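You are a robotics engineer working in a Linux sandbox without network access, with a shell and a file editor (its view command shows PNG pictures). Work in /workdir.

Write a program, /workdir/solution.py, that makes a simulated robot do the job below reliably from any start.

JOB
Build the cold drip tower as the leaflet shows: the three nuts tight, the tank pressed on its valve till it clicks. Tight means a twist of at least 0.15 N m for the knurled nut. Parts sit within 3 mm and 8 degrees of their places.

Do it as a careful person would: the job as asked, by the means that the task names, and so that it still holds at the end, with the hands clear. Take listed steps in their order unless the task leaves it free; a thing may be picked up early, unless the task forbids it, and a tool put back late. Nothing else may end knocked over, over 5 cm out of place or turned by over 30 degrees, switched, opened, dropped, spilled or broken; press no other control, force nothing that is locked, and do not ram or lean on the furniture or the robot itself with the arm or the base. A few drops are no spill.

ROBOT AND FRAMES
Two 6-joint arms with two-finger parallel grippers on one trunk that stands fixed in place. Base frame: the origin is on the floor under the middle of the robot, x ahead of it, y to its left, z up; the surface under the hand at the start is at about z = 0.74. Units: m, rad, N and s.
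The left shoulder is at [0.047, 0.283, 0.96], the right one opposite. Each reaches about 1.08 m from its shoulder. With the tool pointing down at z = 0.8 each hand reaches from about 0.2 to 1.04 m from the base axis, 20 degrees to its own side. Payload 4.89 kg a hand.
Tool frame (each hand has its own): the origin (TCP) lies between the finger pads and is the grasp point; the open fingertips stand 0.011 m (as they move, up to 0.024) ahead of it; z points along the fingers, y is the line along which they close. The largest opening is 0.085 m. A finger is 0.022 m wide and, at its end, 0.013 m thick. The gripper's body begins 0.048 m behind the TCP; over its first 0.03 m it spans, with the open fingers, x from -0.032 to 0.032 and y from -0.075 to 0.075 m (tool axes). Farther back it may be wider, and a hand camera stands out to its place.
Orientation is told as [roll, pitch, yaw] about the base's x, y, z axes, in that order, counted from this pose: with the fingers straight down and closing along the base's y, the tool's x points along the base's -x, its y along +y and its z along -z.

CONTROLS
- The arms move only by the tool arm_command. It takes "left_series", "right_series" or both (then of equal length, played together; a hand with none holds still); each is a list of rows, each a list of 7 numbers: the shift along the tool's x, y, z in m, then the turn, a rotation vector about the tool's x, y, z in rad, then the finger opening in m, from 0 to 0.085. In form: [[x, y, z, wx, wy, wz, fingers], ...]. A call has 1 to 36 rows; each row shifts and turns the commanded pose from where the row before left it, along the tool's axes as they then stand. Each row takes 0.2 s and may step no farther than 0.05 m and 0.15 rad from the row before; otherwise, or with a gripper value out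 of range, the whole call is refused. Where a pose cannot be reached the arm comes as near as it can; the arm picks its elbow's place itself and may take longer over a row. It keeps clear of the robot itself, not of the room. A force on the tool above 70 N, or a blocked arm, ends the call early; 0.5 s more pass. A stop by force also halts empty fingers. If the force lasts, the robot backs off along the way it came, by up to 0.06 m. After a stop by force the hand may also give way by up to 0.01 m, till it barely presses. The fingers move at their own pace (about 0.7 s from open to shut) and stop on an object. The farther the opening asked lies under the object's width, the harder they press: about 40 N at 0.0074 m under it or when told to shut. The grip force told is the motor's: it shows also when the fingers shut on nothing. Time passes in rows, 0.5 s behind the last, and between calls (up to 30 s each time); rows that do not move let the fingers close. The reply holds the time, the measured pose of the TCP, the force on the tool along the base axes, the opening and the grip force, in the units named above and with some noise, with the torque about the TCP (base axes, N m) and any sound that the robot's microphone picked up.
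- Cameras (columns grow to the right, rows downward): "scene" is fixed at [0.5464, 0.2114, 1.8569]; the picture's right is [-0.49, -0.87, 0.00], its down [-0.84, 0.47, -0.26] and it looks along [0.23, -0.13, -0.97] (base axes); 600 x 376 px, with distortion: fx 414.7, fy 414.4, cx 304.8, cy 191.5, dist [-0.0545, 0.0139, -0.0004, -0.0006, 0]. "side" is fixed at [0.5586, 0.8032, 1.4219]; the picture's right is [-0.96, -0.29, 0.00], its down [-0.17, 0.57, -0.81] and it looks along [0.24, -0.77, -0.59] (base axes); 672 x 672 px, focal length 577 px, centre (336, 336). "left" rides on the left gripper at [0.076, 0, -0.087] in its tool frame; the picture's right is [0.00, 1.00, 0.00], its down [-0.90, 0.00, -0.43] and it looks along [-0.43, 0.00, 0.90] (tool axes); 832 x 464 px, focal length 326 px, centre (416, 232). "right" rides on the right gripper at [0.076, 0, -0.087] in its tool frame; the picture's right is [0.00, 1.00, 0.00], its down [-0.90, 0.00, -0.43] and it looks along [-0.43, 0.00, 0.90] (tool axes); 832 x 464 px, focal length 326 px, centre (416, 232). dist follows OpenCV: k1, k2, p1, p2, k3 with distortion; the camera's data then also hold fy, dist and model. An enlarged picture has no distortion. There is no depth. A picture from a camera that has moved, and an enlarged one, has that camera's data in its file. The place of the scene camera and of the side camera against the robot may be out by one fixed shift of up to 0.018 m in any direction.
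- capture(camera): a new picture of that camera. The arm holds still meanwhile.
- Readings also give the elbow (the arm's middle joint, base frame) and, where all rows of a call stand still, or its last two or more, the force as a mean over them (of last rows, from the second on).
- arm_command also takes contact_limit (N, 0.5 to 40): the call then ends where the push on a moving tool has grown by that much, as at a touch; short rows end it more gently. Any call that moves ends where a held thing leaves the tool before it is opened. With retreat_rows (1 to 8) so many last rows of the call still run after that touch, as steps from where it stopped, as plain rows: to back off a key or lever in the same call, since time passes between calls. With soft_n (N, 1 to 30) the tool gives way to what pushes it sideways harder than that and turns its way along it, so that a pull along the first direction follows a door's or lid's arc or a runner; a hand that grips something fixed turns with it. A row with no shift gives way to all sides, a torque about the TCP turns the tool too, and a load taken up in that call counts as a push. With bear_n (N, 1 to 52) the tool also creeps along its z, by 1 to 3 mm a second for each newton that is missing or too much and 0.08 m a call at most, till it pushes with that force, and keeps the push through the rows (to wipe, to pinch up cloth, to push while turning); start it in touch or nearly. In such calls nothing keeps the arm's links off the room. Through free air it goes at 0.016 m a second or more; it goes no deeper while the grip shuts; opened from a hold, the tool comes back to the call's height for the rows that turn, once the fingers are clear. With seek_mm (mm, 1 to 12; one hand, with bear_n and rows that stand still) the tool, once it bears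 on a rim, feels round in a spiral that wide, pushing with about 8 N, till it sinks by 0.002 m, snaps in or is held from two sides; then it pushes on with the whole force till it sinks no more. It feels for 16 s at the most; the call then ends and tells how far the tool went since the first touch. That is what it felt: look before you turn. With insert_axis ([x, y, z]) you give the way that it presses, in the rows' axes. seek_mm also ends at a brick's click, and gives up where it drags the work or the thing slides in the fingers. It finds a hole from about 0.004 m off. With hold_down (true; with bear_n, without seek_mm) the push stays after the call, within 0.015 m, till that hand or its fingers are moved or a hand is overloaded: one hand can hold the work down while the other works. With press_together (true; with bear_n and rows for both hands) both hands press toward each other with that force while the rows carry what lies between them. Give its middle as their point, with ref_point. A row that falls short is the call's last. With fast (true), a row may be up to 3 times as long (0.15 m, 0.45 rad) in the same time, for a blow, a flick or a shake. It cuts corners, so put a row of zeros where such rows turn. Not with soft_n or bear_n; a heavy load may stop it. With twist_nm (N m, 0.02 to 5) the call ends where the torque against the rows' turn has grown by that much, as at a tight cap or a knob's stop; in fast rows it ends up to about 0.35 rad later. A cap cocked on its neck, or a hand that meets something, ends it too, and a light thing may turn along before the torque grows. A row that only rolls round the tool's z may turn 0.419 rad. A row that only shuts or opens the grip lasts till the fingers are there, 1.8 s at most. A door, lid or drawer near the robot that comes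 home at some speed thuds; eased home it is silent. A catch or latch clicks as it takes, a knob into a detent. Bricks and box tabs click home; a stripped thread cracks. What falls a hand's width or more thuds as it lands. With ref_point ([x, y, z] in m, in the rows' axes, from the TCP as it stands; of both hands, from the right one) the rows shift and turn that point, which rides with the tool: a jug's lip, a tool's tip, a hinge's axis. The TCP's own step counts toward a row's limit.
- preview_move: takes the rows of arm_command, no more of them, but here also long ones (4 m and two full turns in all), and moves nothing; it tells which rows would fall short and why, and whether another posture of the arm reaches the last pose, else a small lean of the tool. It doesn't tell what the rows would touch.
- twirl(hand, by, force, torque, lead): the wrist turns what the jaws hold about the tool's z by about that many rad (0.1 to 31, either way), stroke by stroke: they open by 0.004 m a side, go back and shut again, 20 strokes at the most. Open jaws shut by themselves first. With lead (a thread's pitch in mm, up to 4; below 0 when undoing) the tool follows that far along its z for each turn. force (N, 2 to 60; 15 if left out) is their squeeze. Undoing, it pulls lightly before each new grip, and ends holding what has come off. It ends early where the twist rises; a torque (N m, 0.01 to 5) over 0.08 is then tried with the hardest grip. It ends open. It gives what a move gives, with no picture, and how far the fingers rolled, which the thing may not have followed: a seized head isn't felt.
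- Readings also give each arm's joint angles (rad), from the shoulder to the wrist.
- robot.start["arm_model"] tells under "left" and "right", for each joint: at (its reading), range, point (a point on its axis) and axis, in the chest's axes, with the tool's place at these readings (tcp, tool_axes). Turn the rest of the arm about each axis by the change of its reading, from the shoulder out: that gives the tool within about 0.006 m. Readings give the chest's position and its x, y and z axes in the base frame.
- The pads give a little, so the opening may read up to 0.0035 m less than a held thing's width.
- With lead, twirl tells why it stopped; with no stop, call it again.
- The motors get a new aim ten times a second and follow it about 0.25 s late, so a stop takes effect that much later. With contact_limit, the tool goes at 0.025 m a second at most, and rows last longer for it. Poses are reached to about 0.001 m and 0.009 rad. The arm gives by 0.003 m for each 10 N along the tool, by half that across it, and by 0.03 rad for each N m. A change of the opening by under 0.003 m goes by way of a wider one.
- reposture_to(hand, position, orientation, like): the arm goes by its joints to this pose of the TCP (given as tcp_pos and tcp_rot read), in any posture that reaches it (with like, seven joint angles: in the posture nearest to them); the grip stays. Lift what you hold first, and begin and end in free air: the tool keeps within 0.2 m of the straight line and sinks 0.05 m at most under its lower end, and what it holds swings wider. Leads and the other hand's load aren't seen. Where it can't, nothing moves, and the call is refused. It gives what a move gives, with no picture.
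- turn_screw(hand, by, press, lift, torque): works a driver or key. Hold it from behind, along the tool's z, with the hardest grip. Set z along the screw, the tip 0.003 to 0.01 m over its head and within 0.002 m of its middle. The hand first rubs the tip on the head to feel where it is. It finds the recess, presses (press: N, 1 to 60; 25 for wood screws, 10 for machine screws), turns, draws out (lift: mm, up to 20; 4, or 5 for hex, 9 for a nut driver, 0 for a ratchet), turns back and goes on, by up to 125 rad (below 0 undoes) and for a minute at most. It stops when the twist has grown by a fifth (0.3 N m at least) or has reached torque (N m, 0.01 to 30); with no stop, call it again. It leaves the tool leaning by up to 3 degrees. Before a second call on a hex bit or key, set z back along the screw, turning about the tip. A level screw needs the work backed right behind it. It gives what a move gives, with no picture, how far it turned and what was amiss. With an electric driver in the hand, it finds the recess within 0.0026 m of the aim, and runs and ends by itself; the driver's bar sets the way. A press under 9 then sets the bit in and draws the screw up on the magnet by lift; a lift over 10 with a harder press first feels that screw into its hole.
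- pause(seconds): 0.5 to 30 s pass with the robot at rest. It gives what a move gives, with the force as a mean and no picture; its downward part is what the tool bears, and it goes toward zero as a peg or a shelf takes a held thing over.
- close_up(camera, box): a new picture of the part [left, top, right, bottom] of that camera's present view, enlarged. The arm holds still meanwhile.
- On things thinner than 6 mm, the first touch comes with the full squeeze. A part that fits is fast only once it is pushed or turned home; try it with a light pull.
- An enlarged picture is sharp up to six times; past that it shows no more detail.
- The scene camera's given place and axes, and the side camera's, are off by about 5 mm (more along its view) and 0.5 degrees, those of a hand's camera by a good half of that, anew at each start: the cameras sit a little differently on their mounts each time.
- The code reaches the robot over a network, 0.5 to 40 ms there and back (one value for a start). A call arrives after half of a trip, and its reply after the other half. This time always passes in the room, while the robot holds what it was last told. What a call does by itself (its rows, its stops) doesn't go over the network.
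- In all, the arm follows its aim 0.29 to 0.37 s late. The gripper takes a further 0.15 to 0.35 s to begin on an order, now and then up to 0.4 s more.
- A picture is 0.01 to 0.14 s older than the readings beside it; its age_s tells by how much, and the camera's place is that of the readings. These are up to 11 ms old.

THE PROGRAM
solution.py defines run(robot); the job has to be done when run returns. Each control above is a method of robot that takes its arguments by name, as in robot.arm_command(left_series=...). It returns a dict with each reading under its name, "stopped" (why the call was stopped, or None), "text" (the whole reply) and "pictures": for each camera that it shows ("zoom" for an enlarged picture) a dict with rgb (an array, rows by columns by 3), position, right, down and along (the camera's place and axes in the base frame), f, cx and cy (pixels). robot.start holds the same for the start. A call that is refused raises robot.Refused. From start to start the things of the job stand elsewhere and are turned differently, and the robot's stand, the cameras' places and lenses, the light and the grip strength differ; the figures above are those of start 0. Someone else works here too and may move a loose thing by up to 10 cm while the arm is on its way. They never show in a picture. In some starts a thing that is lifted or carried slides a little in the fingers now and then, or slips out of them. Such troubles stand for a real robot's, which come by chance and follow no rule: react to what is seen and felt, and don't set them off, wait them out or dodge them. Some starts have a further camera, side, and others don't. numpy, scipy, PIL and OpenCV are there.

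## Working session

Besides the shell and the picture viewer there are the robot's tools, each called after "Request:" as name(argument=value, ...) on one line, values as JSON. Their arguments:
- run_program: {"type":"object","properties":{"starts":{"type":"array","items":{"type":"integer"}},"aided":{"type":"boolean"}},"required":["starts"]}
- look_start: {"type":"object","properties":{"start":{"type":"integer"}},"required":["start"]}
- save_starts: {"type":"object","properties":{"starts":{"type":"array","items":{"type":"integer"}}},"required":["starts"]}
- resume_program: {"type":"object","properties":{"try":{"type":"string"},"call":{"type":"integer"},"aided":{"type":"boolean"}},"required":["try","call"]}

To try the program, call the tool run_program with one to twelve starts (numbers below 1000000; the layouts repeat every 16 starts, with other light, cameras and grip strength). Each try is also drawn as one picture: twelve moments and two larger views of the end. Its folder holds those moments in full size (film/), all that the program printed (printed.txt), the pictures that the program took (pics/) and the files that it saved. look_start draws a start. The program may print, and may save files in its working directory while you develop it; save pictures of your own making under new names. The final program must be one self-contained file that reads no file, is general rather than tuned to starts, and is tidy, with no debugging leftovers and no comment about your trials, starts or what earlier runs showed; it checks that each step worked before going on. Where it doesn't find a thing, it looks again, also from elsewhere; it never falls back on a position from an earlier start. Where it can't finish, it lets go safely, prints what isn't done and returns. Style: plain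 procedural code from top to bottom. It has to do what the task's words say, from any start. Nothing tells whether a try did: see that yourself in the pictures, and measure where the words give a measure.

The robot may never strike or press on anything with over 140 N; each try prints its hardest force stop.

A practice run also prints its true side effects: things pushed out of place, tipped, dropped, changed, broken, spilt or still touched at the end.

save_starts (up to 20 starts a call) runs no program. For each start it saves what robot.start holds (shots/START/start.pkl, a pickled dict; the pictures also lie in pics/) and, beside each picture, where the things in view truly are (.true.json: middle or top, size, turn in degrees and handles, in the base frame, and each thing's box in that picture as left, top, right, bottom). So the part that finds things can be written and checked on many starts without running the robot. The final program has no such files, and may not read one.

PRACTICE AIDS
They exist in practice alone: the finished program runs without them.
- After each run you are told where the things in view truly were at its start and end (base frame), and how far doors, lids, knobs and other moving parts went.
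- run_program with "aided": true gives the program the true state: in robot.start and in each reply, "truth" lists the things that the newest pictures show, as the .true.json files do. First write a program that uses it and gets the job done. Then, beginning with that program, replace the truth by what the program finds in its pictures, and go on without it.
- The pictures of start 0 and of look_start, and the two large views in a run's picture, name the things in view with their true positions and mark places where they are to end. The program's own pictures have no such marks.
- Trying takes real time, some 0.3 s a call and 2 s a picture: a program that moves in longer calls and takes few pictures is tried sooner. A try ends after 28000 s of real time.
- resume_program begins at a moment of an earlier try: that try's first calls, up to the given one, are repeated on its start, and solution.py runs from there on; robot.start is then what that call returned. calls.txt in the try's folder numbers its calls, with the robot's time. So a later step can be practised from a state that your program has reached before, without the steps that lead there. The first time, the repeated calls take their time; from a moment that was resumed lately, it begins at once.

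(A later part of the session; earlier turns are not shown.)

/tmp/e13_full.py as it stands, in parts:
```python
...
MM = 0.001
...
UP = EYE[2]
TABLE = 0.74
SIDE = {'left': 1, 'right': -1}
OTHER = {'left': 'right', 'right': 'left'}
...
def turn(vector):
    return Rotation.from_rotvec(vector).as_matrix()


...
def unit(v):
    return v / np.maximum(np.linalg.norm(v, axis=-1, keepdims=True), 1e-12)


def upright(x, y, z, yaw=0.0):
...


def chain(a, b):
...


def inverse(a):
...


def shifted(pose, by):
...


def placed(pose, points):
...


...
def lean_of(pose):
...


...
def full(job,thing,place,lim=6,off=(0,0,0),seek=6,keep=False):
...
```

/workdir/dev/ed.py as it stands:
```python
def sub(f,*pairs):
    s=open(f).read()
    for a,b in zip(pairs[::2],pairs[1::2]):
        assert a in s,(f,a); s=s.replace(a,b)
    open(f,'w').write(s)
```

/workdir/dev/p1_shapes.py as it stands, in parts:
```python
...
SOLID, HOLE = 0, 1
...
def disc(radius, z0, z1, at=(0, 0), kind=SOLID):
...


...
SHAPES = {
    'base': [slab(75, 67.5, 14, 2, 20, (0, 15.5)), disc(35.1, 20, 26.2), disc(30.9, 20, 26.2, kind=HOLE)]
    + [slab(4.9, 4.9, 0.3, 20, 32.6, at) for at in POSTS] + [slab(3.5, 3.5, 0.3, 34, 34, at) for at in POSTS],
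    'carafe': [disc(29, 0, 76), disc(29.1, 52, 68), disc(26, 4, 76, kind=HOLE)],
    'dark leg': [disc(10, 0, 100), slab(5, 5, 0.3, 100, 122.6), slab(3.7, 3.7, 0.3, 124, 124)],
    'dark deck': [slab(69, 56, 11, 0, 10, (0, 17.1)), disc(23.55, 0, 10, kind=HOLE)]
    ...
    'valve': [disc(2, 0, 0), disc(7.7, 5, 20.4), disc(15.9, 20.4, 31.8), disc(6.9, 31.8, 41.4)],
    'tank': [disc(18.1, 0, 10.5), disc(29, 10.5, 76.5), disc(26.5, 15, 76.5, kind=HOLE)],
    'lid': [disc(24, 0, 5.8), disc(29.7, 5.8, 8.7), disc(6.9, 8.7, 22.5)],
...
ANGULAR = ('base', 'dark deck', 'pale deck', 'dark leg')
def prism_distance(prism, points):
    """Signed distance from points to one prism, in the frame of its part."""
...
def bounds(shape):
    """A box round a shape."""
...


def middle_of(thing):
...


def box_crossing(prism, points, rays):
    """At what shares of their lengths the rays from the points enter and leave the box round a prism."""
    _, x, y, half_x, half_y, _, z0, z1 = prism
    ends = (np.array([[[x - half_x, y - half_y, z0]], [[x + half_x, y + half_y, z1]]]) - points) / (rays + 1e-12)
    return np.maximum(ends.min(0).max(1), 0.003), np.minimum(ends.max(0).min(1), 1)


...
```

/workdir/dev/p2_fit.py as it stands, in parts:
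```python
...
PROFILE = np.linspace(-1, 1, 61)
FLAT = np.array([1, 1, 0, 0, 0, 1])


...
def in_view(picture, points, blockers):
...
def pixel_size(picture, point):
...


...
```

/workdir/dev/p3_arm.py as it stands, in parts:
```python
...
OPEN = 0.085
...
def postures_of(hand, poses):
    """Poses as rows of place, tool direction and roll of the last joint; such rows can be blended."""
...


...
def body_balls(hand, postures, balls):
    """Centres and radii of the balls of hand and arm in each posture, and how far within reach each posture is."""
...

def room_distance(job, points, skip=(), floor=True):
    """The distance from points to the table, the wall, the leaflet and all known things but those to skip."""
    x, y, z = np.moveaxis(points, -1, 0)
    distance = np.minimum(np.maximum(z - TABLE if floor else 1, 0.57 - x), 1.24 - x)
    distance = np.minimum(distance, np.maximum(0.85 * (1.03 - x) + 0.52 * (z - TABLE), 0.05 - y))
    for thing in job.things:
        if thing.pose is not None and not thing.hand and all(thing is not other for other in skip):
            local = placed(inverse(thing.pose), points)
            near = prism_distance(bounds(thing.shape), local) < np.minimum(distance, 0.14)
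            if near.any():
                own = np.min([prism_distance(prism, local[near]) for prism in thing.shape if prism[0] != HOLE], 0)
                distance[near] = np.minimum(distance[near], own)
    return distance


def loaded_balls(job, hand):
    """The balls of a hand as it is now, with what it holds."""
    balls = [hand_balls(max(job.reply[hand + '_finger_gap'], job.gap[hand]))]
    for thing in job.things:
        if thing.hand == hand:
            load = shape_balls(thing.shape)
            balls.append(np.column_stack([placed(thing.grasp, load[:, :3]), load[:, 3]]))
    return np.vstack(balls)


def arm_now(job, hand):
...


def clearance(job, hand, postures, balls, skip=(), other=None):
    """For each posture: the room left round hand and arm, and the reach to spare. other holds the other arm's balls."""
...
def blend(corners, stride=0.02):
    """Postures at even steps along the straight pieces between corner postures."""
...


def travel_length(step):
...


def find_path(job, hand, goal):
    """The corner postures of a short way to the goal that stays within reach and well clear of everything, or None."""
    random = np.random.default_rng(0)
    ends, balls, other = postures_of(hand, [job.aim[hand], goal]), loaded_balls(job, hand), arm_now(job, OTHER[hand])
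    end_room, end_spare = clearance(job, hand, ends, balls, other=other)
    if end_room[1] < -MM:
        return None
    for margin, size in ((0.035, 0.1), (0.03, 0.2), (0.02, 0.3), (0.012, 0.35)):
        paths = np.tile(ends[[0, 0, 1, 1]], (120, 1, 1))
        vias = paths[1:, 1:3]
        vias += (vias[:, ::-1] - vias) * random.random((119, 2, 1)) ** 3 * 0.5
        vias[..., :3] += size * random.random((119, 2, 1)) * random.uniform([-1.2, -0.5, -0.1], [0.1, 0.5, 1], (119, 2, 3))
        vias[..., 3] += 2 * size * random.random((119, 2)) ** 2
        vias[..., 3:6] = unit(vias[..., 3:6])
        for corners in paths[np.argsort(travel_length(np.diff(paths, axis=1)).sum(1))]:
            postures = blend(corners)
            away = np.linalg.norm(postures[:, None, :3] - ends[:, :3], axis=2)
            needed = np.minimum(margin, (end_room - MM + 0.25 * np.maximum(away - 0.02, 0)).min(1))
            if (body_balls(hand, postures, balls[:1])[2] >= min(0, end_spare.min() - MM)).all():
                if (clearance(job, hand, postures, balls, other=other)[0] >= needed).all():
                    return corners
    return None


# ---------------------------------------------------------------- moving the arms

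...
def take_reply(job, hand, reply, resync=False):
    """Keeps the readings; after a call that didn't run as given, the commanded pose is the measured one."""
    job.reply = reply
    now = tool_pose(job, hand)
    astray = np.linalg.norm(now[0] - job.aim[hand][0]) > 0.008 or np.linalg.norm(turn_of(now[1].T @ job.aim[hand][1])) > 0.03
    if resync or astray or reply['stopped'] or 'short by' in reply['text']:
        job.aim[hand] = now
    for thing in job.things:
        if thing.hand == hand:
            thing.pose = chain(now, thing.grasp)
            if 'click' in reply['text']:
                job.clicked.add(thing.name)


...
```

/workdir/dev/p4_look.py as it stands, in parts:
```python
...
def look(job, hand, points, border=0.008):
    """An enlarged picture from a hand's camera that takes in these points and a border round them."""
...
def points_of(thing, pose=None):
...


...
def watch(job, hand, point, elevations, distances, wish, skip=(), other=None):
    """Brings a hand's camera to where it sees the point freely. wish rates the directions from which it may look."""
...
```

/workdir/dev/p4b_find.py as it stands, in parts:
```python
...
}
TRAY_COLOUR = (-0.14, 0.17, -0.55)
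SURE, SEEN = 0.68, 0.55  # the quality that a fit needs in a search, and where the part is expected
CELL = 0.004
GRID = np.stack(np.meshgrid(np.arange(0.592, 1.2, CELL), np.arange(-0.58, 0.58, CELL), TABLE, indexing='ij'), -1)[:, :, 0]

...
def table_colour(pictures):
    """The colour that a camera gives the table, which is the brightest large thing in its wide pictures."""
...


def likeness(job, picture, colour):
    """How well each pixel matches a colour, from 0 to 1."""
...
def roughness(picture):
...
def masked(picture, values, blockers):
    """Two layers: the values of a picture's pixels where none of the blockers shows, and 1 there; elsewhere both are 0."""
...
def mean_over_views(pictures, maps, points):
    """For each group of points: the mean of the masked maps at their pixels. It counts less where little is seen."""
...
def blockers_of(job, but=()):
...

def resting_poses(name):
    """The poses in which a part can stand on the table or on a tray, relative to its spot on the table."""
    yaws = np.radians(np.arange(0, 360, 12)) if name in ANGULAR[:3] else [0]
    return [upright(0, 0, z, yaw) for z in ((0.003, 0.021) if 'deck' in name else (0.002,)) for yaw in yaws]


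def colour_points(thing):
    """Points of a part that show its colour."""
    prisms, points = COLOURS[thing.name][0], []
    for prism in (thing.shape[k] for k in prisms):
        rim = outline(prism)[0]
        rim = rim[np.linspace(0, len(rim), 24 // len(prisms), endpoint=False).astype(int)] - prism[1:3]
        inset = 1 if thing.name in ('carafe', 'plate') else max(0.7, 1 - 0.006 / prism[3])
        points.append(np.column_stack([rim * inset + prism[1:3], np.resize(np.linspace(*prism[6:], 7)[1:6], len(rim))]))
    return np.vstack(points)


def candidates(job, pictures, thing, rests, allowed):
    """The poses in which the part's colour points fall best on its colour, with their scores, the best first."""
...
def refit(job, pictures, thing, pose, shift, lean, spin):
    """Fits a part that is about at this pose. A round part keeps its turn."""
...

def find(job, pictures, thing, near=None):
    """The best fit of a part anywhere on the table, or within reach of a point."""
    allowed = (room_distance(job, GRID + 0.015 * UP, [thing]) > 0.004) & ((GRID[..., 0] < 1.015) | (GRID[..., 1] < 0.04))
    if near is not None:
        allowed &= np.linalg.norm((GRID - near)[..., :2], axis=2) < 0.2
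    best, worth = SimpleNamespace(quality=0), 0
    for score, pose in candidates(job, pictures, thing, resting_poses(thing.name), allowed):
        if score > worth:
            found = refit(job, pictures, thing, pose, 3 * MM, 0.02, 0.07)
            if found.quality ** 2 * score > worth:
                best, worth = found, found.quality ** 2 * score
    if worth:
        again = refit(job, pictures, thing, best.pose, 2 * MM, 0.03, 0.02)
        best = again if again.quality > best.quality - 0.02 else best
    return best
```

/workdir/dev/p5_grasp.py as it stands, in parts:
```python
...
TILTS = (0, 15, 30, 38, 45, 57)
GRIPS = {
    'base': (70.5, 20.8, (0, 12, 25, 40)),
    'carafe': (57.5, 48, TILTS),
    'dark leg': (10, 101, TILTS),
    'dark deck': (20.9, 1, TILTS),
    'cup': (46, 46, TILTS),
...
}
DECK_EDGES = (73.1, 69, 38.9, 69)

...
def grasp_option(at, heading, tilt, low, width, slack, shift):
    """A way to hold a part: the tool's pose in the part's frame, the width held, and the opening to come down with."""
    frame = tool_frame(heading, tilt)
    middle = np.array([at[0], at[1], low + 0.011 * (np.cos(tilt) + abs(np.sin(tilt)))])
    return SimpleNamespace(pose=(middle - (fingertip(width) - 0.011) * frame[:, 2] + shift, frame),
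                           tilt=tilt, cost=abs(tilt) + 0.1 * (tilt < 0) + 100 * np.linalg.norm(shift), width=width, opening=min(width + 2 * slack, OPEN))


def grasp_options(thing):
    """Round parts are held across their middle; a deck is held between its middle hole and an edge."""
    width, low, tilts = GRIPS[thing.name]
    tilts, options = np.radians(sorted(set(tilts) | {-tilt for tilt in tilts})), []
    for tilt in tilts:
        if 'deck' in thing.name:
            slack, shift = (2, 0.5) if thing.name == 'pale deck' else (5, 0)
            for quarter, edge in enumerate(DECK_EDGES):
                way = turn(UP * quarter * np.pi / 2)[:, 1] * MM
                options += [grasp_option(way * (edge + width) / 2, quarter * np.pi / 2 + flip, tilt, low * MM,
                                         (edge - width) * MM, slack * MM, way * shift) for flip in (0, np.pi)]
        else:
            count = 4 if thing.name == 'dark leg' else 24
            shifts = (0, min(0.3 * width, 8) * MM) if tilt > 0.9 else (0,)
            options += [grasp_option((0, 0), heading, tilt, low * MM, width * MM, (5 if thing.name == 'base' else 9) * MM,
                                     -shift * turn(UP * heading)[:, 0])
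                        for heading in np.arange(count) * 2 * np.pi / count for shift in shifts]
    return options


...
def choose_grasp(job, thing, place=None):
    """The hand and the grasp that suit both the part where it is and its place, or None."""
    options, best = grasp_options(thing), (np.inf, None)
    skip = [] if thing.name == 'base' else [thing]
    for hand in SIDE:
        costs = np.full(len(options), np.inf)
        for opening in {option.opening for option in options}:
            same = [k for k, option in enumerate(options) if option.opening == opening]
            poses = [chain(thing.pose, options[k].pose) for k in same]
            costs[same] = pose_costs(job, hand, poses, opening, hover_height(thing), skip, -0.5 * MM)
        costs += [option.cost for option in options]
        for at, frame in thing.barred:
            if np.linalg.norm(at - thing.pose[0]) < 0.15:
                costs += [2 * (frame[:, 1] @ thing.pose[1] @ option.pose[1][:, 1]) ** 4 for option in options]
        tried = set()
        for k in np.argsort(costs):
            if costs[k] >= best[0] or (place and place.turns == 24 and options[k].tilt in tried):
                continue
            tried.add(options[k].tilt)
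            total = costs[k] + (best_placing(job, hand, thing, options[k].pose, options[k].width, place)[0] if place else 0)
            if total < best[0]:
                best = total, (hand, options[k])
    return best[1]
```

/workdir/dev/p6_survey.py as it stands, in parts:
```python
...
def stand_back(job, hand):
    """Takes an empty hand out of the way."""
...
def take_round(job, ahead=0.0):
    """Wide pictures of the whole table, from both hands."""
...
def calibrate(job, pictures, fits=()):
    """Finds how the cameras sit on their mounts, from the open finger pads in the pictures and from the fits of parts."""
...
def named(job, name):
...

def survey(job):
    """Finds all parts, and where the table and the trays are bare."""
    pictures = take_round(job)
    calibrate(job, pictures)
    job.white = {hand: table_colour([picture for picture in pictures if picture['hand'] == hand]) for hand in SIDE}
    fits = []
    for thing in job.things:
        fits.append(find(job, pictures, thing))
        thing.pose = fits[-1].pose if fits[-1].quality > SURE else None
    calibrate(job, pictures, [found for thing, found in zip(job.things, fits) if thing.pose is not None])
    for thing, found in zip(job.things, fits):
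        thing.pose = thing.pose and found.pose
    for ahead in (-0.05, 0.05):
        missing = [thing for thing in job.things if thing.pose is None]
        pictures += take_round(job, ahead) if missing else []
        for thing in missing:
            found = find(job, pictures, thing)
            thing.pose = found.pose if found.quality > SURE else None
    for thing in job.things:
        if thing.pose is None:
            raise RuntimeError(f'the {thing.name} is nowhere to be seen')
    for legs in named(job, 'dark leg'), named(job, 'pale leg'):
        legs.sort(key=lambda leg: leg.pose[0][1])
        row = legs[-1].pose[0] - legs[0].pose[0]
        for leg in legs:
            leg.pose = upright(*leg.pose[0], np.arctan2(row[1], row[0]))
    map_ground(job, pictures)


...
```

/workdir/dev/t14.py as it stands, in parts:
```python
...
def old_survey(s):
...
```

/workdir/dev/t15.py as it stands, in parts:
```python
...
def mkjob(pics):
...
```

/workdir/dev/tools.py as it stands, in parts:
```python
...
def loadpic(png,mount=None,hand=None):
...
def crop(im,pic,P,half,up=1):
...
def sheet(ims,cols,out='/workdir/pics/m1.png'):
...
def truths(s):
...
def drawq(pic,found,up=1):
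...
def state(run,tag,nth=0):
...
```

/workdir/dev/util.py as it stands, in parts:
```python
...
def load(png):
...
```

View /workdir/pics/m1.png

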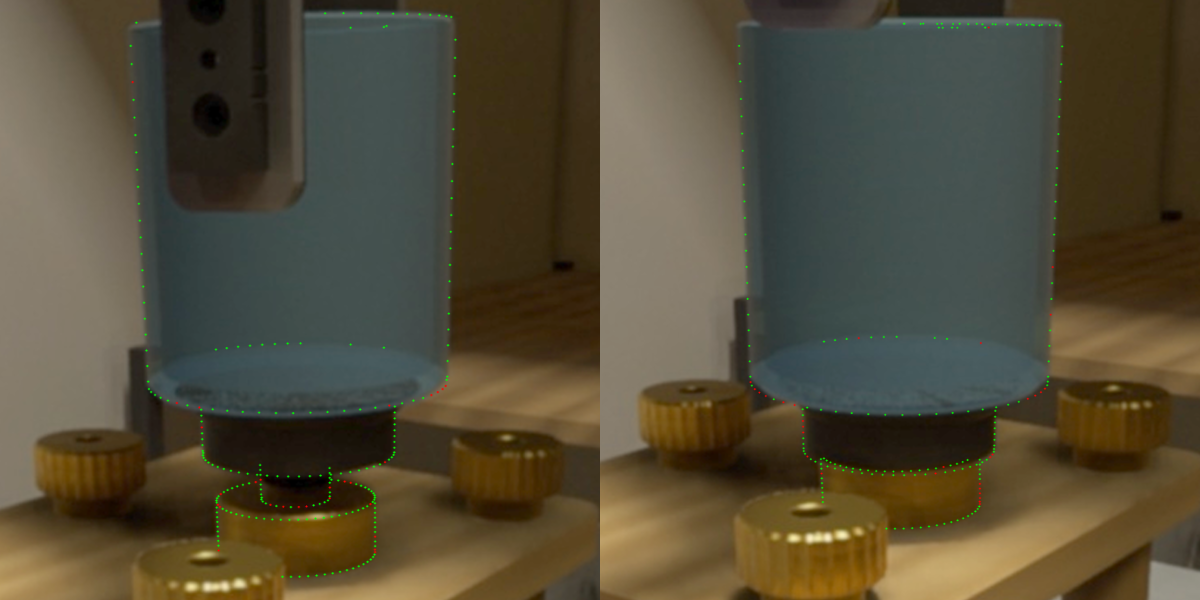

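```bash
cd /workdir; mkdir -p bak1; cp dev/p[0-8]*_*.py bak1/; cat > /tmp/e.py <<'E'
exec(open('/workdir/dev/ed.py').read())
import re
sub('dev/p1_shapes.py',"[disc(18.1, 0, 10.5), disc(29, 10.5, 76.5), disc(26.5, 15, 76.5, kind=HOLE)]","[disc(19, 0, 14), disc(29, 14, 78.5), disc(26, 17, 78.5, kind=HOLE)]",
"""def box_crossing(""",'''def resting(thing, lean, yaw):
    """The pose of a part that rests with this lean on a floor through the origin."""
    height = max(prism[3] * np.sin(lean) - z * np.cos(lean) for prism in thing.shape for z in prism[6:])
    return UP * height, turn(UP * yaw) @ turn([0, lean, 0])


def box_crossing(''')
sub('dev/p2_fit.py',"FLAT = np.array([1, 1, 0, 0, 0, 1])\n","")
s=open('dev/p3_arm.py').read()
a=s.index("def find_path("); b=s.index("# ---------------------------------------------------------------- moving the arms")
s=s[:a]+'''def vias_near(end, far, size, random):
    """Postures above and round one end of a way, some of them turned towards its other end."""
    vias = end + (far - end) * random.random((40, 1)) ** 3 * 0.5
    vias[:, :3] += size * random.random((40, 1)) * (UP + random.random((40, 1)) * random.normal([-0.5, 0, -0.5], [0.8, 0.8, 0.4], (40, 3)))
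    vias[:, 3] += 2 * size * random.random(40) ** 3
    vias[:, 3:6] = unit(vias[:, 3:6])
    return vias


def find_path(job, hand, goal):
    """The corner postures of a short way to the goal that stays within reach and well clear of everything, or None.

    A part that is carried stays over the table.
    """
    random = np.random.default_rng(0)
    ends, balls, other = postures_of(hand, [job.aim[hand], goal]), loaded_balls(job, hand), arm_now(job, OTHER[hand])
    end_room, end_spare = clearance(job, hand, ends, balls, other=other)
    nearest = min(0.66, ends[:, 0].min()) if any(thing.hand == hand for thing in job.things) else 0

    def is_free(start, stop):
        postures = blend(np.array([start, stop]))
        away = np.linalg.norm(postures[:, None, :3] - ends[:, :3], axis=2)
        needed = np.minimum(margin, (end_room - MM + 0.25 * np.maximum(away - 0.02, 0)).min(1))
        return (stop[0] >= nearest and (body_balls(hand, postures, balls[:1])[2] >= min(0, end_spare.min() - MM)).all()
                and (clearance(job, hand, postures, balls, other=other)[0] >= needed).all())

    if end_room[1] < -MM:
        return None
    for margin, size in ((0.035, 0.15), (0.025, 0.25), (0.014, 0.3), (0.005, 0.3)):
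        if is_free(*ends):
            return ends
        firsts, lasts = ([end] + [via for via in vias_near(end, far, size, random) if is_free(end, via)] for end, far in (ends, ends[::-1]))
        paths = np.array([[ends[0], first, last, ends[1]] for first in firsts for last in lasts])
        order = np.argsort(travel_length(np.diff(paths, axis=1)).sum(1))
        for corners in paths[order[np.unique(np.geomspace(1, len(order), 60).astype(int)) - 1]]:
            if is_free(*corners[1:3]):
                return corners
    return None


'''+s[b:]
s=s.replace("if 'click' in reply['text']:","if 'snap' in reply['text'] or 'click' in reply['text']:")
open('dev/p3_arm.py','w').write(s)

s=open('dev/p4b_find.py').read()
s=s.replace("TRAY_COLOUR =","""# the leans in which a part that has fallen over comes to rest
LYING = {'carafe': (90,), 'tank': (90,), 'cup': (97, 80), 'sieve': (104,), 'dark leg': (90,), 'pale leg': (90,),
         'nut': (90, 180), 'valve': (90, 64)}
TRAY_COLOUR =""")
a=s.index("def resting_poses("); b=s.index("def colour_points")
s=s[:a]+'''def resting_poses(thing, lean):
    """The poses in which a part can rest with this lean on the table or on a tray, relative to its spot on the table."""
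    yaws = np.radians(np.arange(0, 360, 12)) if thing.name in ANGULAR[:3] or 0 < lean < 180 else [0]
    return [shifted(resting(thing, np.radians(lean), yaw), z * UP) for z in ((0.003, 0.021) if 'deck' in thing.name else (0.002,)) for yaw in yaws]


'''+s[b:]
s=s.replace("np.linspace(*prism[6:], 7)[1:6]","np.linspace(*prism[6:], 11)[1::2]")
a=s.index("def find(")
s=s[:a]+'''def find(job, pictures, thing, leans=(0,), allowed=True):
    """The best fit of a part that rests with one of these leans, in the allowed cells of the grid."""
    allowed = allowed & (room_distance(job, GRID + 0.015 * UP, [thing]) > 0.004) & ((GRID[..., 0] < 1.035) | (GRID[..., 1] < 0.04))
    best, worth = SimpleNamespace(quality=0), 0
    for lean in leans:
        for score, pose in candidates(job, pictures, thing, resting_poses(thing, lean), allowed):
            if score > worth:
                found = refit(job, pictures, thing, pose, *((4 * MM, 0.15, 0.07) if 0 < lean < 180 else (3 * MM, 0.02, 0.07)))
                if found.quality ** 2 * score > worth:
                    best, worth = found, found.quality ** 2 * score
    if worth:
        spins = (0, -0.52, 0.52) if thing.name == 'dark leg' else (0,)
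        again = max((refit(job, pictures, thing, chain(best.pose, upright(0, 0, 0, spin)), 2 * MM, 0.03, 0.02 + 0.3 * max(spins))
                     for spin in spins), key=lambda one: one.quality)
        best = again if again.quality > best.quality - 0.02 else best
    return best


'''
open('dev/p4b_find.py','w').write(s)
E
python3 /tmp/e.py; python3 - <<'E'
exec(open('/workdir/dev/tools.py').read())
for n in SHAPES:
    t=SimpleNamespace(shape=SHAPES[n]); print(n,[round(resting(t,np.radians(l),0)[0][2]*1000,1) for l in (0,)+LYING.get(n,())])
E
cat dev/t14.py | head -40
```

```text
base [np.float64(-2.0)]
carafe [np.float64(0.0), np.float64(29.1)]
dark leg [np.float64(0.0), np.float64(10.0)]
dark deck [np.float64(0.0)]
cup [np.float64(-0.5), np.float64(31.4), np.float64(23.4)]
sieve [np.float64(0.0), np.float64(19.0)]
plate [np.float64(0.0)]
pale leg [np.float64(0.0), np.float64(10.0)]
pale deck [np.float64(0.0)]
nut [np.float64(0.0), np.float64(12.0), np.float64(16.0)]
valve [np.float64(0.0), np.float64(15.9), np.float64(5.3)]
tank [np.float64(0.0), np.float64(29.0)]
lid [np.float64(0.0)]
exec(open('/workdir/dev/t8.py').read().split("if __name__")[0])
np.set_printoptions(precision=2,suppress=True,linewidth=200)
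cal=pickle.load(open('/workdir/dev/cal2.pkl','rb'))
def old_survey(s):
    run=glob.glob(f'/workdir/runs/00[67]_start{s}')[0]
    return [loadpic(f'{run}/pics/{n}.png',cal[s][0][6*('right' in n):6*('right' in n)+6]) for n in ('002_left','003_right','005_left','006_right')]
def feat(rgb):
    l=np.log(rgb+6); return np.stack([l[...,0]-l[...,1],l[...,2]-l[...,1],l[...,1]],-1)
def ring(r,z,n=8): return [(r*np.cos(a),r*np.sin(a),z) for a in np.arange(n)*2*np.pi/n]
PTS={'base':[(x,y,20) for x in (-62,-40,40,62) for y in (-40,10,40,70)],'carafe':ring(28,60),'dark leg':[(0,0,z) for z in (15,40,65,90)],'pale leg':[(0,0,z) for z in (15,35,55,75)],
'dark deck':[(x,y,10) for x in (-58,-35,35,58) for y in (0,30,62)],'pale deck':[(x,y,10) for x in (-58,-35,35,58) for y in (0,30,62)],'cup':ring(8,50,4),'sieve':ring(11,3),'plate':ring(17,8),'nut':ring(7,12),'valve':ring(9,27),'tank':ring(10,50,4),'lid':ring(20,8)}
if __name__=='__main__':
  S={};W=[]
  for s in range(16):
    T=truths(s); others=[(SHAPES[n],p) for n,p in T]
    g=np.stack(np.meshgrid(np.arange(0.62,1.2,0.02),np.arange(-0.56,0.5,0.02),[0.74]),-1).reshape(-1,3); g=g[(g[:,0]<1.0)|(g[:,1]<0.05)]
    for p in survey(s):
        v=feat(sample(p['image'],project(p,g[in_view(p,g,p['hands'])])[None])[0]); w=np.median(v[v[:,2]>np.percentile(v[:,2],60)],0); W.append(w)
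        d=v-w; S.setdefault('tray',[]).append(d[(d[:,1]>0.12)&(d[:,2]<-0.3)]); S.setdefault('table',[]).append(d[(np.abs(d[:,1])<0.1)&(np.abs(d[:,0])<0.1)])
        for n,pose in T:
            P=placed(pose,np.array(PTS[n])*MM); ok=in_view(p,P,p['hands']+[o for o in others if o[1] is not pose])
            if ok.any(): S.setdefault(n,[]).append(feat(sample(p['image'],project(p,P[ok])[None])[0])-w)
  W=np.array(W); print('white',W.mean(0),W.std(0),np.std(W[0::4]-W[2::4],0),np.std(W[1::4]-W[3::4],0))
  for n,v in S.items():
    v=np.vstack(v); print(f'{n:10s}',len(v),*[np.percentile(v[:,k],[5,25,50,75,95]) for k in range(3)])
```

```bash
cd /workdir; python3 - <<'E'
exec(open('/workdir/dev/ed.py').read())
sub('dev/p4b_find.py'," & ((GRID[..., 0] < 1.035) | (GRID[..., 1] < 0.04))","")
E
cat > dev/t18.py <<'E'
exec(open('/workdir/dev/tools.py').read())
import time
def rounds(run,job,lo,hi):
    out=[]
    for f in sorted(glob.glob(f'/workdir/runs/{run}/pics/*.png')):
        b=os.path.basename(f)
        if lo<=int(b.split('_')[0])<=hi and ('left' in b or 'right' in b):
            h='left' if 'left' in b else 'right'; out.append(loadpic(f,job.mount[h],h))
    return out
if __name__=='__main__':
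  ims=[]
  for run,name,lo,hi,x in (('025_start35','valve',29,48,0.681),('025_start42','nut',487,522,0.8485)):
    job=state(run,name,0); t=[t for t in job.things if t.name==name and abs(t.pose[0][0]-x)<0.002][0]
    for o in job.things: o.shape=SHAPES[o.name]
    pics=rounds(run,job,lo,hi); print(len(pics))
    for lean in (0,)+LYING[name]:
        t0=time.process_time(); f=find(job,pics,t,(lean,)); print(run,lean,'%.2f'%f.quality,f.quality and (f.pose[0].round(3),f.pose[1][:,2].round(2)),'%.1fs'%(time.process_time()-t0))
    f=find(job,pics,t,(0,)+LYING[name]); c=placed(f.pose,middle_of(t))
    for p in sorted(pics,key=lambda p:-in_view(p,c[None],p['hands'])[0]/pixel_size(p,c))[:4]:
        ims.append(cv2.resize(crop(drawq(p,[f],4)[::-1,::-1],p,c,130,4),(300,300)))
  sheet(ims,4)
E
python3 dev/t18.py
```

```text
8
025_start35 0 0.67 (array([ 0.68 , -0.087,  0.732]), array([0.02, 0.01, 1.  ])) 2.4s
025_start35 90 0.91 (array([ 0.681, -0.063,  0.758]), array([-0.02, -1.  , -0.08])) 2.9s
025_start35 64 0.81 (array([ 0.68 , -0.113,  0.751]), array([0.02, 0.99, 0.15])) 3.4sTraceback (most recent call last):
  File "/workdir/dev/t18.py", line 19, in <module>
    for p in sorted(pics,key=lambda p:-in_view(p,c[None],p['hands'])[0]/pixel_size(p,c))[:4]:
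             ~~~~~~^^^^^^^^^^^^^^^^^^^^^^^^^^^^^^^^^^^^^^^^^^^^^^^^^^^^^^^^^^^^^^^^^^^^^
  File "/workdir/dev/t18.py", line 19, in <lambda>
    for p in sorted(pics,key=lambda p:-in_view(p,c[None],p['hands'])[0]/pixel_size(p,c))[:4]:
                                      ^^^^^^^^^^^^^^^^^^^^^^^^^^^^^^^^^
TypeError: The numpy boolean negative, the `-` operator, is not supported, use the `~` operator or the logical_not function instead.
```

```bash
cd /workdir; sed -i "s/-in_view(p,c\[None\],p\['hands'\])\[0\]/-1.0*in_view(p,c[None],p['hands'])[0]/" dev/t18.py; python3 dev/t18.py
```

```text
8
025_start35 0 0.67 (array([ 0.68 , -0.087,  0.732]), array([0.02, 0.01, 1.  ])) 2.4s
025_start35 90 0.91 (array([ 0.681, -0.063,  0.758]), array([-0.02, -1.  , -0.08])) 3.0s
025_start35 64 0.81 (array([ 0.68 , -0.113,  0.751]), array([0.02, 0.99, 0.15])) 3.5s
4
025_start42 0 0.87 (array([ 0.589, -0.082,  0.74 ]), array([0., 0., 1.])) 1.2s
025_start42 90 0.79 (array([0.584, 0.032, 0.754]), array([ 1.  , -0.  ,  0.01])) 1.3s
025_start42 180 0.64 (array([0.589, 0.012, 0.755]), array([-0.02,  0.  , -1.  ])) 1.4s
```

View /workdir/pics/m1.png

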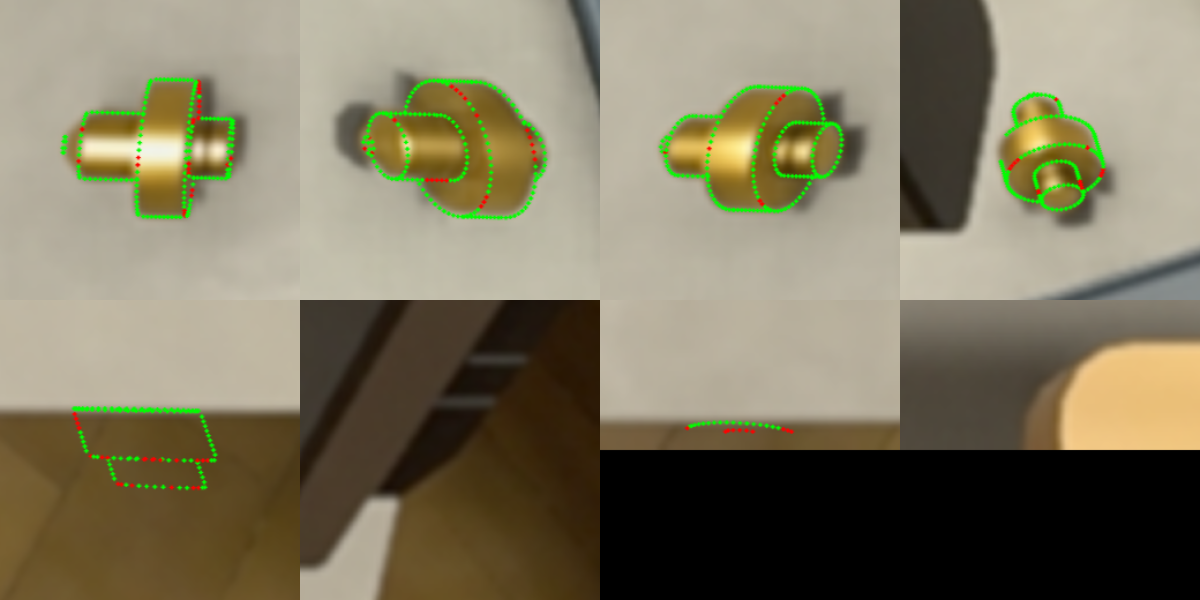

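```bash
cd /workdir; ls runs/025_start42/pics | grep png | grep -v zoom | tr '\n' ' '
```

```text
000_left.png 000_right.png 000_scene.png 000_side.png 003_left.png 006_left.png 008_left.png 011_left.png 015_right.png 017_right.png 020_right.png 022_right.png 515_left.png 517_left.png 519_left.png 521_left.png 524_right.png 526_right.png 529_right.png 531_right.png 534_left.png 536_left.png 538_left.png 540_left.png 543_right.png 545_right.png 547_right.png 549_right.png 552_left.png 555_left.png 557_left.png 559_left.png 562_right.png 564_right.png 566_right.png 568_right.png 
```

```bash
cd /workdir; sed -i "s/487,522/515,531/; s/(('025_start35','valve',29,48,0.681),(/(('025_start42','nut',534,549,0.8485),(/" dev/t18.py; python3 dev/t18.py
```

```text
8
025_start42 0 0.62 (array([ 0.588, -0.022,  0.737]), array([-0.,  0.,  1.])) 2.3s
025_start42 90 0.62 (array([ 0.584, -0.057,  0.747]), array([ 1.  , -0.01, -0.02])) 3.3s
025_start42 180 0.56 (array([0.589, 0.495, 0.756]), array([-0.01,  0.  , -1.  ])) 2.8s
8
025_start42 0 0.56 (array([0.589, 0.093, 0.738]), array([0.01, 0.  , 1.  ])) 3.0s
025_start42 90 0.66 (array([0.586, 0.155, 0.749]), array([ 0.99,  0.  , -0.14])) 2.8s
025_start42 180 0.45 (array([0.591, 0.148, 0.758]), array([-0.05, -0.01, -1.  ])) 2.8s
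```

```bash
cd /workdir; cat > /tmp/a.py <<'E'
exec(open('/workdir/dev/t15.py').read().split("if __name__=='__main__':\n  out={}\n  for s in map")[0])
for s in range(16):
    pics=old_survey(s); job=mkjob(pics)
    maps=[masked(p,likeness(job,p,(0,0,-0.2))**0.3,[]) for p in pics]
    G=np.stack(np.meshgrid(np.arange(0.56,1.2,0.002),np.arange(-0.58,0.58,0.01),TABLE,indexing='ij'),-1)[:,:,0]
    m=mean_over_views(pics,maps,G[:,:,None])>0.45
    fr=[G[np.argmax(m[:,j]),0,0] for j in range(20,100,4)]
    back=[G[len(m)-1-np.argmax(~m[200:,j])*0-np.argmax(m[::-1,j]),0,0] for j in (66,70,80)]
    print(s,np.round(np.percentile(fr,[10,50]),3),'minx',min(round(p[0][0],3) for n,p in truths(s)))
E
python3 /tmp/a.py
```

```text
0 [0.6 0.6] minx 0.64
1 [0.6 0.6] minx 0.61
2 [0.6 0.6] minx 0.67
3 [0.6 0.6] minx 0.641
4 [0.6 0.6] minx 0.656
5 [0.6 0.6] minx 0.642
6 [0.6 0.6] minx 0.662
7 [0.6 0.6] minx 0.672
8 [0.6 0.6] minx 0.676
9 [0.6 0.6] minx 0.674
10 [0.6 0.6] minx 0.661
11 [0.6 0.6] minx 0.695
12 [0.6 0.6] minx 0.68
13 [0.6 0.6] minx 0.661
14 [0.6 0.6] minx 0.62
15 [0.6 0.6] minx 0.652
```

```bash
cd /workdir; sed -i "s/np.arange(0.592, 1.2, CELL)/np.arange(0.604, 1.2, CELL)/" dev/p4b_find.py; python3 dev/t18.py
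```

```text
8
025_start42 0 0.68 (array([ 0.623, -0.584,  0.746]), array([-0., -0.,  1.])) 2.0s
025_start42 90 0.68 (array([ 0.642, -0.586,  0.752]), array([ 0.89, -0.45, -0.08])) 3.0s
025_start42 180 0.57 (array([ 0.612, -0.583,  0.756]), array([-0.  ,  0.01, -1.  ])) 1.7s
8
025_start42 0 0.72 (array([ 0.657, -0.585,  0.746]), array([-0., -0.,  1.])) 2.8s
025_start42 90 0.76 (array([ 0.658, -0.593,  0.759]), array([-0.03,  0.92, -0.39])) 2.8s
025_start42 180 0.57 (array([ 0.664, -0.583,  0.759]), array([ 0., -0., -1.])) 1.3s
```

```bash
cd /workdir; cat > /tmp/a.py <<'E'
exec(open('/workdir/dev/t18.py').read().split("if __name__=='__main__':\n  ims")[0])
job=state('025_start42','nut',0); pics=rounds('025_start42',job,515,531)
t=[t for t in job.things if t.name=='nut' and abs(t.pose[0][0]-0.8485)<0.002][0]
ims=[]; c=np.array([1.03,0.07,0.752])
f=find(job,pics,t,(0,90,180),np.linalg.norm(GRID-c,axis=2)<0.05); print(f.quality,f.quality and f.pose)
for p in pics: ims.append(cv2.resize(crop(drawq(p,[f] if f.quality else [],4)[::-1,::-1],p,c,200,4),(300,300)))
sheet(ims,4)
for s,p in candidates(job,pics,t,resting_poses(t,90),np.linalg.norm(GRID-c,axis=2)<0.05): print(round(s,2),p[0].round(3),p[1][:,2].round(2))
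for s,p in candidates(job,pics,t,resting_poses(t,90),True): print(round(s,2),p[0].round(3),p[1][:,2].round(2))
E
python3 /tmp/a.py
```

```text
0 0
0.65 [1.067 0.089 0.754] [ 0.5  -0.87  0.  ]
0.64 [1.077 0.071 0.754] [-0.5   0.87  0.  ]
0.6 [1.062 0.082 0.754] [ 0.98 -0.21  0.  ]
0.6 [1.082 0.078 0.754] [-0.98  0.21  0.  ]
0.59 [1.077 0.089 0.754] [-0.5  -0.87  0.  ]
0.59 [1.067 0.071 0.754] [0.5  0.87 0.  ]
0.24 [1.053 0.09  0.754] [ 0.31 -0.95  0.  ]
0.24 [1.057 0.069 0.754] [-0.1   0.99  0.  ]
0.65 [1.067 0.089 0.754] [ 0.5  -0.87  0.  ]
0.64 [1.077 0.071 0.754] [-0.5   0.87  0.  ]
0.6 [1.062 0.082 0.754] [ 0.98 -0.21  0.  ]
0.6 [1.082 0.078 0.754] [-0.98  0.21  0.  ]
0.59 [1.077 0.089 0.754] [-0.5  -0.87  0.  ]
0.59 [1.067 0.071 0.754] [0.5  0.87 0.  ]
0.26 [1.089 0.069 0.754] [-0.1   0.99  0.  ]
0.25 [1.087 0.091 0.754] [ 0.1  -0.99  0.  ]
```

```bash
cd /workdir; cat > /tmp/a.py <<'E'
exec(open('/workdir/dev/t15.py').read().split("if __name__=='__main__':\n  out={}\n  for s in map")[0])
G=np.stack(np.meshgrid(np.arange(1.3,0.56,-0.005),np.arange(0.75,-0.7,-0.005),TABLE,indexing='ij'),-1)[:,:,0]
ims=[]
for s in range(16):
    d=json.load(open(f'/workdir/shots/{s}/pics/000_scene.json')); rgb=np.array(Image.open(f'/workdir/shots/{s}/pics/000_scene.png').convert('RGB'))
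    R=np.array([d['right'],d['down'],d['along']]); L=(G-d['position'])@R.T
    px=cv2.projectPoints(L.reshape(-1,3),np.zeros(3),np.zeros(3),np.array([[d['f'],0,d['cx']],[0,d.get('fy',d['f']),d['cy']],[0,0,1]]),np.array(d.get('dist',[0]*5),float))[0].reshape(*G.shape[:2],2).astype(np.float32)
    im=cv2.remap(rgb,px[...,0],px[...,1],cv2.INTER_LINEAR); im=(255*(im/255.)**0.7).astype(np.uint8)
    im[int((1.3-1.03)/0.005),::3]=(255,0,0); im[::3,int((0.75-0.05)/0.005)]=(255,0,0); im[::3,int((0.75+0.58)/0.005)]=(0,255,255); im[::3,int((0.75-0.58)/0.005)]=(0,255,255); im[int((1.3-1.2)/0.005),::3]=(0,255,255)
    ims.append(im)
sheet(ims,4)
E
python3 /tmp/a.py
```

```text
(no output)
```

View /workdir/pics/m1.png

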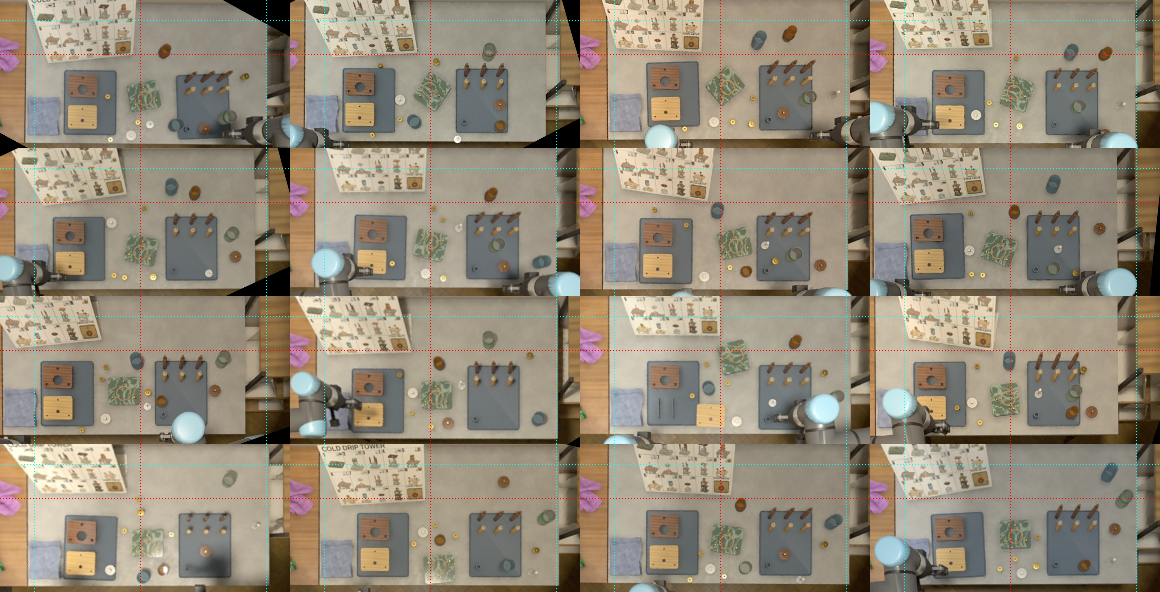

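```bash
cd /workdir; cat > /tmp/e.py <<'E'
exec(open('/workdir/dev/ed.py').read())
s=open('dev/p3_arm.py').read()
a=s.index("def room_distance("); b=s.index("def loaded_balls")
s=s[:a]+'''def parts_distance(job, points, skip=()):
    """The distance from points to all parts that stand about but those to skip, up to 0.14 m."""
    distance = np.full(points.shape[:-1], 0.14)
    for thing in job.things:
        if thing.pose is not None and not thing.hand and all(thing is not other for other in skip):
            local = placed(inverse(thing.pose), points)
            near = prism_distance(bounds(thing.shape), local) < distance
            if near.any():
                own = np.min([prism_distance(prism, local[near]) for prism in thing.shape if prism[0] != HOLE], 0)
                distance[near] = np.minimum(distance[near], own)
    return distance


def room_distance(job, points, skip=()):
    """The distance from points to the table, the wall, the leaning leaflet and the parts."""
    x, y, z = np.moveaxis(points, -1, 0)
    leaflet = np.maximum(0.85 * (job.leaflet - x) + 0.52 * (z - TABLE), 0.05 - y)
    return np.min([np.maximum(z - TABLE, 0.57 - x), 1.24 - x, leaflet, parts_distance(job, points, skip)], 0)


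'''+s[b:]
open('dev/p3_arm.py','w').write(s)

sub('dev/p4b_find.py','''def find(job, pictures, thing, leans=(0,), allowed=True):
    """The best fit of a part that rests with one of these leans, in the allowed cells of the grid."""
    allowed = allowed & (room_distance(job, GRID + 0.015 * UP, [thing]) > 0.004)
''','''def find(job, pictures, thing, allowed, leans=(0,), close=()):
    """The best fit of a part that rests with one of these leans in the allowed cells. It is fitted in the close pictures, if any."""
    allowed = allowed & (parts_distance(job, GRID + 0.015 * UP, [thing]) > 0.004)
''',"found = refit(job, pictures, thing, pose, *(","found = refit(job, close or pictures, thing, pose, *(",
"max((refit(job, pictures, thing, chain(","max((refit(job, close or pictures, thing, chain(")

s=open('dev/p6_survey.py').read()
a=s.index("def survey(")
s=s[:a]+'''def on_ground(job, pictures, maps):
    """For each cell of the grid: the mean of the pictures' maps there."""
    maps = [masked(picture, values, blockers_of(job)) for picture, values in zip(pictures, maps)]
    return mean_over_views(pictures, maps, GRID[:, :, None] + 0.003 * UP)


def bare_table(job, pictures):
    return on_ground(job, pictures, [likeness(job, picture, (0, 0, -0.2)) ** 0.3 for picture in pictures]) > 0.45


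def filled_out(cells, least):
    """The convex hulls of those patches of cells that have at least this area."""
    hulls = np.zeros(cells.shape, np.uint8)
    for border in cv2.findContours(ndimage.binary_opening(cells, iterations=2).astype(np.uint8), cv2.RETR_EXTERNAL, cv2.CHAIN_APPROX_NONE)[0]:
        if cv2.contourArea(border) * CELL ** 2 > least:
            cv2.fillConvexPoly(hulls, cv2.convexHull(border), 1)
    return hulls > 0


def table_top(job, leaflet):
    """The cells of the table, without those behind this x on the leaflet's side."""
    return job.on_table & ((GRID[..., 0] < leaflet) | (GRID[..., 1] < 0.04))


def map_ground(job, pictures):
    """For each cell of the grid: how far the bare table reaches round it, and how far the flat floor of a tray."""
    table = bare_table(job, pictures)
    tray = on_ground(job, pictures, [likeness(job, picture, TRAY_COLOUR) ** 0.5 * (1 - roughness(picture)) for picture in pictures]) > 0.3
    tray &= ~table
    for thing in job.things:
        if thing.pose[0][2] < TABLE + 0.012:
            local = placed(inverse(thing.pose), GRID)
            table |= np.min([prism_distance(prism[:6] + (-1, 1), local) for prism in thing.shape], 0) < 0.012
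    table &= (GRID[..., 0] < 1.0) & ~ndimage.binary_dilation(filled_out(tray, 0.003), iterations=2)
    job.table_room, job.tray_room = (CELL * ndimage.distance_transform_edt(np.pad(ndimage.median_filter(bare, 3), 1))[1:-1, 1:-1]
                                     for bare in (table, tray))


def survey(job):
    """Finds all parts, and where the table and the trays are bare."""
    pictures = take_round(job)
    calibrate(job, pictures)
    job.white = {hand: table_colour([picture for picture in pictures if picture['hand'] == hand]) for hand in SIDE}
    job.on_table = filled_out(bare_table(job, pictures), 0.05)
    fits = []
    for thing in job.things:
        fits.append(find(job, pictures, thing, table_top(job, 1.015)))
        thing.pose = fits[-1].pose if fits[-1].quality > SURE else None
    calibrate(job, pictures, [found for thing, found in zip(job.things, fits) if thing.pose is not None])
    for thing, found in zip(job.things, fits):
        thing.pose = thing.pose and found.pose
    for thing in job.things:
        if thing.pose is None:
            look_again(job, thing)
    for legs in named(job, 'dark leg'), named(job, 'pale leg'):
        legs.sort(key=lambda leg: leg.pose[0][1])
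        row = legs[-1].pose[0] - legs[0].pose[0]
        for leg in legs:
            leg.pose = upright(*leg.pose[0], np.arctan2(row[1], row[0]))
    map_ground(job, pictures)


def look_closely(job, thing):
    """Enlarged pictures of a part from two sides."""
    middle, pictures = placed(thing.pose, middle_of(thing)), []
    hand = 'left' if middle[1] > 0 else 'right'
    stand_back(job, OTHER[hand])
    for side in (1, -1):
        if watch(job, hand, middle, (35, 50, 65), (0.22, 0.28, 0.34), lambda way: side * way[:, 1], [thing]):
            pictures.append(look(job, hand, points_of(thing), 0.02))
    return pictures


def look_again(job, thing):
    """Searches the whole table for a part that isn't where it was, and takes a close look at how it rests."""
    job.searches += 1
    pictures, allowed, leans = [], table_top(job, 1.11), (0,) + LYING.get(thing.name, ())
    for ahead in (0, -0.05, 0.05) * (job.searches < 10):
        pictures += take_round(job, ahead)
        for _ in range(2):
            thing.pose = None
            guess = find(job, pictures, thing, allowed, leans)
            if guess.quality > 0.4:
                thing.pose = guess.pose
                near = np.linalg.norm((GRID - placed(guess.pose, colour_points(thing).mean(0)))[..., :2], axis=2) < 0.025
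                found = find(job, pictures, thing, near, leans, look_closely(job, thing))
                if found.quality > SURE:
                    thing.pose, points = found.pose, points_of(thing, found.pose)
                    job.leaflet = max(job.leaflet, points[points[:, 1] > 0.05, 0].max(initial=0))
                    return
                allowed &= ~near
    raise RuntimeError(f'the {thing.name} is nowhere to be seen')


'''
open('dev/p6_survey.py','w').write(s)

s=open('dev/p5_grasp.py').read()
s=s.replace("DECK_EDGES =","""# for a part that has fallen over: the width between the fingers, and where along its axis they close
FALLEN_GRIPS = {'carafe': (57.5, 62), 'tank': (58, 62), 'cup': (46, 58), 'sieve': (12, 48), 'dark leg': (20, 82), 'pale leg': (20, 70),
                'nut': (24, 18), 'valve': (32, 37)}
DECK_EDGES =""")
s=s.replace("""                           tilt=tilt, cost=abs(tilt) + 0.1 * (tilt < 0) + 100 * np.linalg.norm(shift), width=width, opening=min(width + 2 * slack, OPEN))
""","""                           cost=abs(tilt) + 0.1 * (tilt < 0) + 100 * np.linalg.norm(shift), width=width, opening=min(width + 2 * slack, OPEN))


def fallen_options(thing):
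    \"\"\"A part that has fallen over is held across its middle, with the pads just off the floor; a nut also by its two faces.\"\"\"
    axis, floor, options = thing.pose[1][:, 2], points_of(thing)[:, 2].min(), []
    grips = [(*FALLEN_GRIPS[thing.name], np.arange(0, 360, 15 if axis[2] < -0.9 else 180))]
    for width, along, headings in grips + [(16, 8, (90, 270))] * int(thing.name == 'nut' and axis[2] > -0.9):
        middle = placed(thing.pose, UP * along * MM)
        for tilt in np.radians(TILTS + tuple(-tilt for tilt in TILTS[1:])):
            low = max(middle[2] - 0.011 * (np.cos(tilt) + abs(np.sin(tilt))), floor + 0.003, TABLE + 0.003)
            options += [grasp_option(middle, np.arctan2(axis[1], axis[0]) + heading, tilt, low, width * MM, 6 * MM, 0)
                        for heading in np.radians(headings)]
    for option in options:
        option.pose = chain(inverse(thing.pose), option.pose)
    return options
""")
s=s.replace("""    width, low, tilts = GRIPS[thing.name]
""","""    if lean_of(thing.pose) > 0.8:
        return fallen_options(thing)
    width, low, tilts = GRIPS[thing.name]
""")
s=s.replace("""            if costs[k] >= best[0] or (place and place.turns == 24 and options[k].tilt in tried):
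                continue
            tried.add(options[k].tilt)
""","""            kind = tuple(np.round([options[k].width, options[k].pose[0][2], *options[k].pose[1][2]], 3))
            if costs[k] >= best[0] or (place and place.turns == 24 and kind in tried):
                continue
            tried.add(kind)
""")
s=s.rstrip('\n')+'\n\n\n'
open('dev/p5_grasp.py','w').write(s)
E
python3 /tmp/e.py; tail -c 200 dev/p4_look.py | cat -A | tail -4;  tail -c 100 dev/p3_arm.py | cat -A | tail -4
```

```text
            return True$
    return False$
$
$
    follow(job, hand, [job.aim[hand]])$
    return job.reply[hand + '_finger_gap']$
$
$
```

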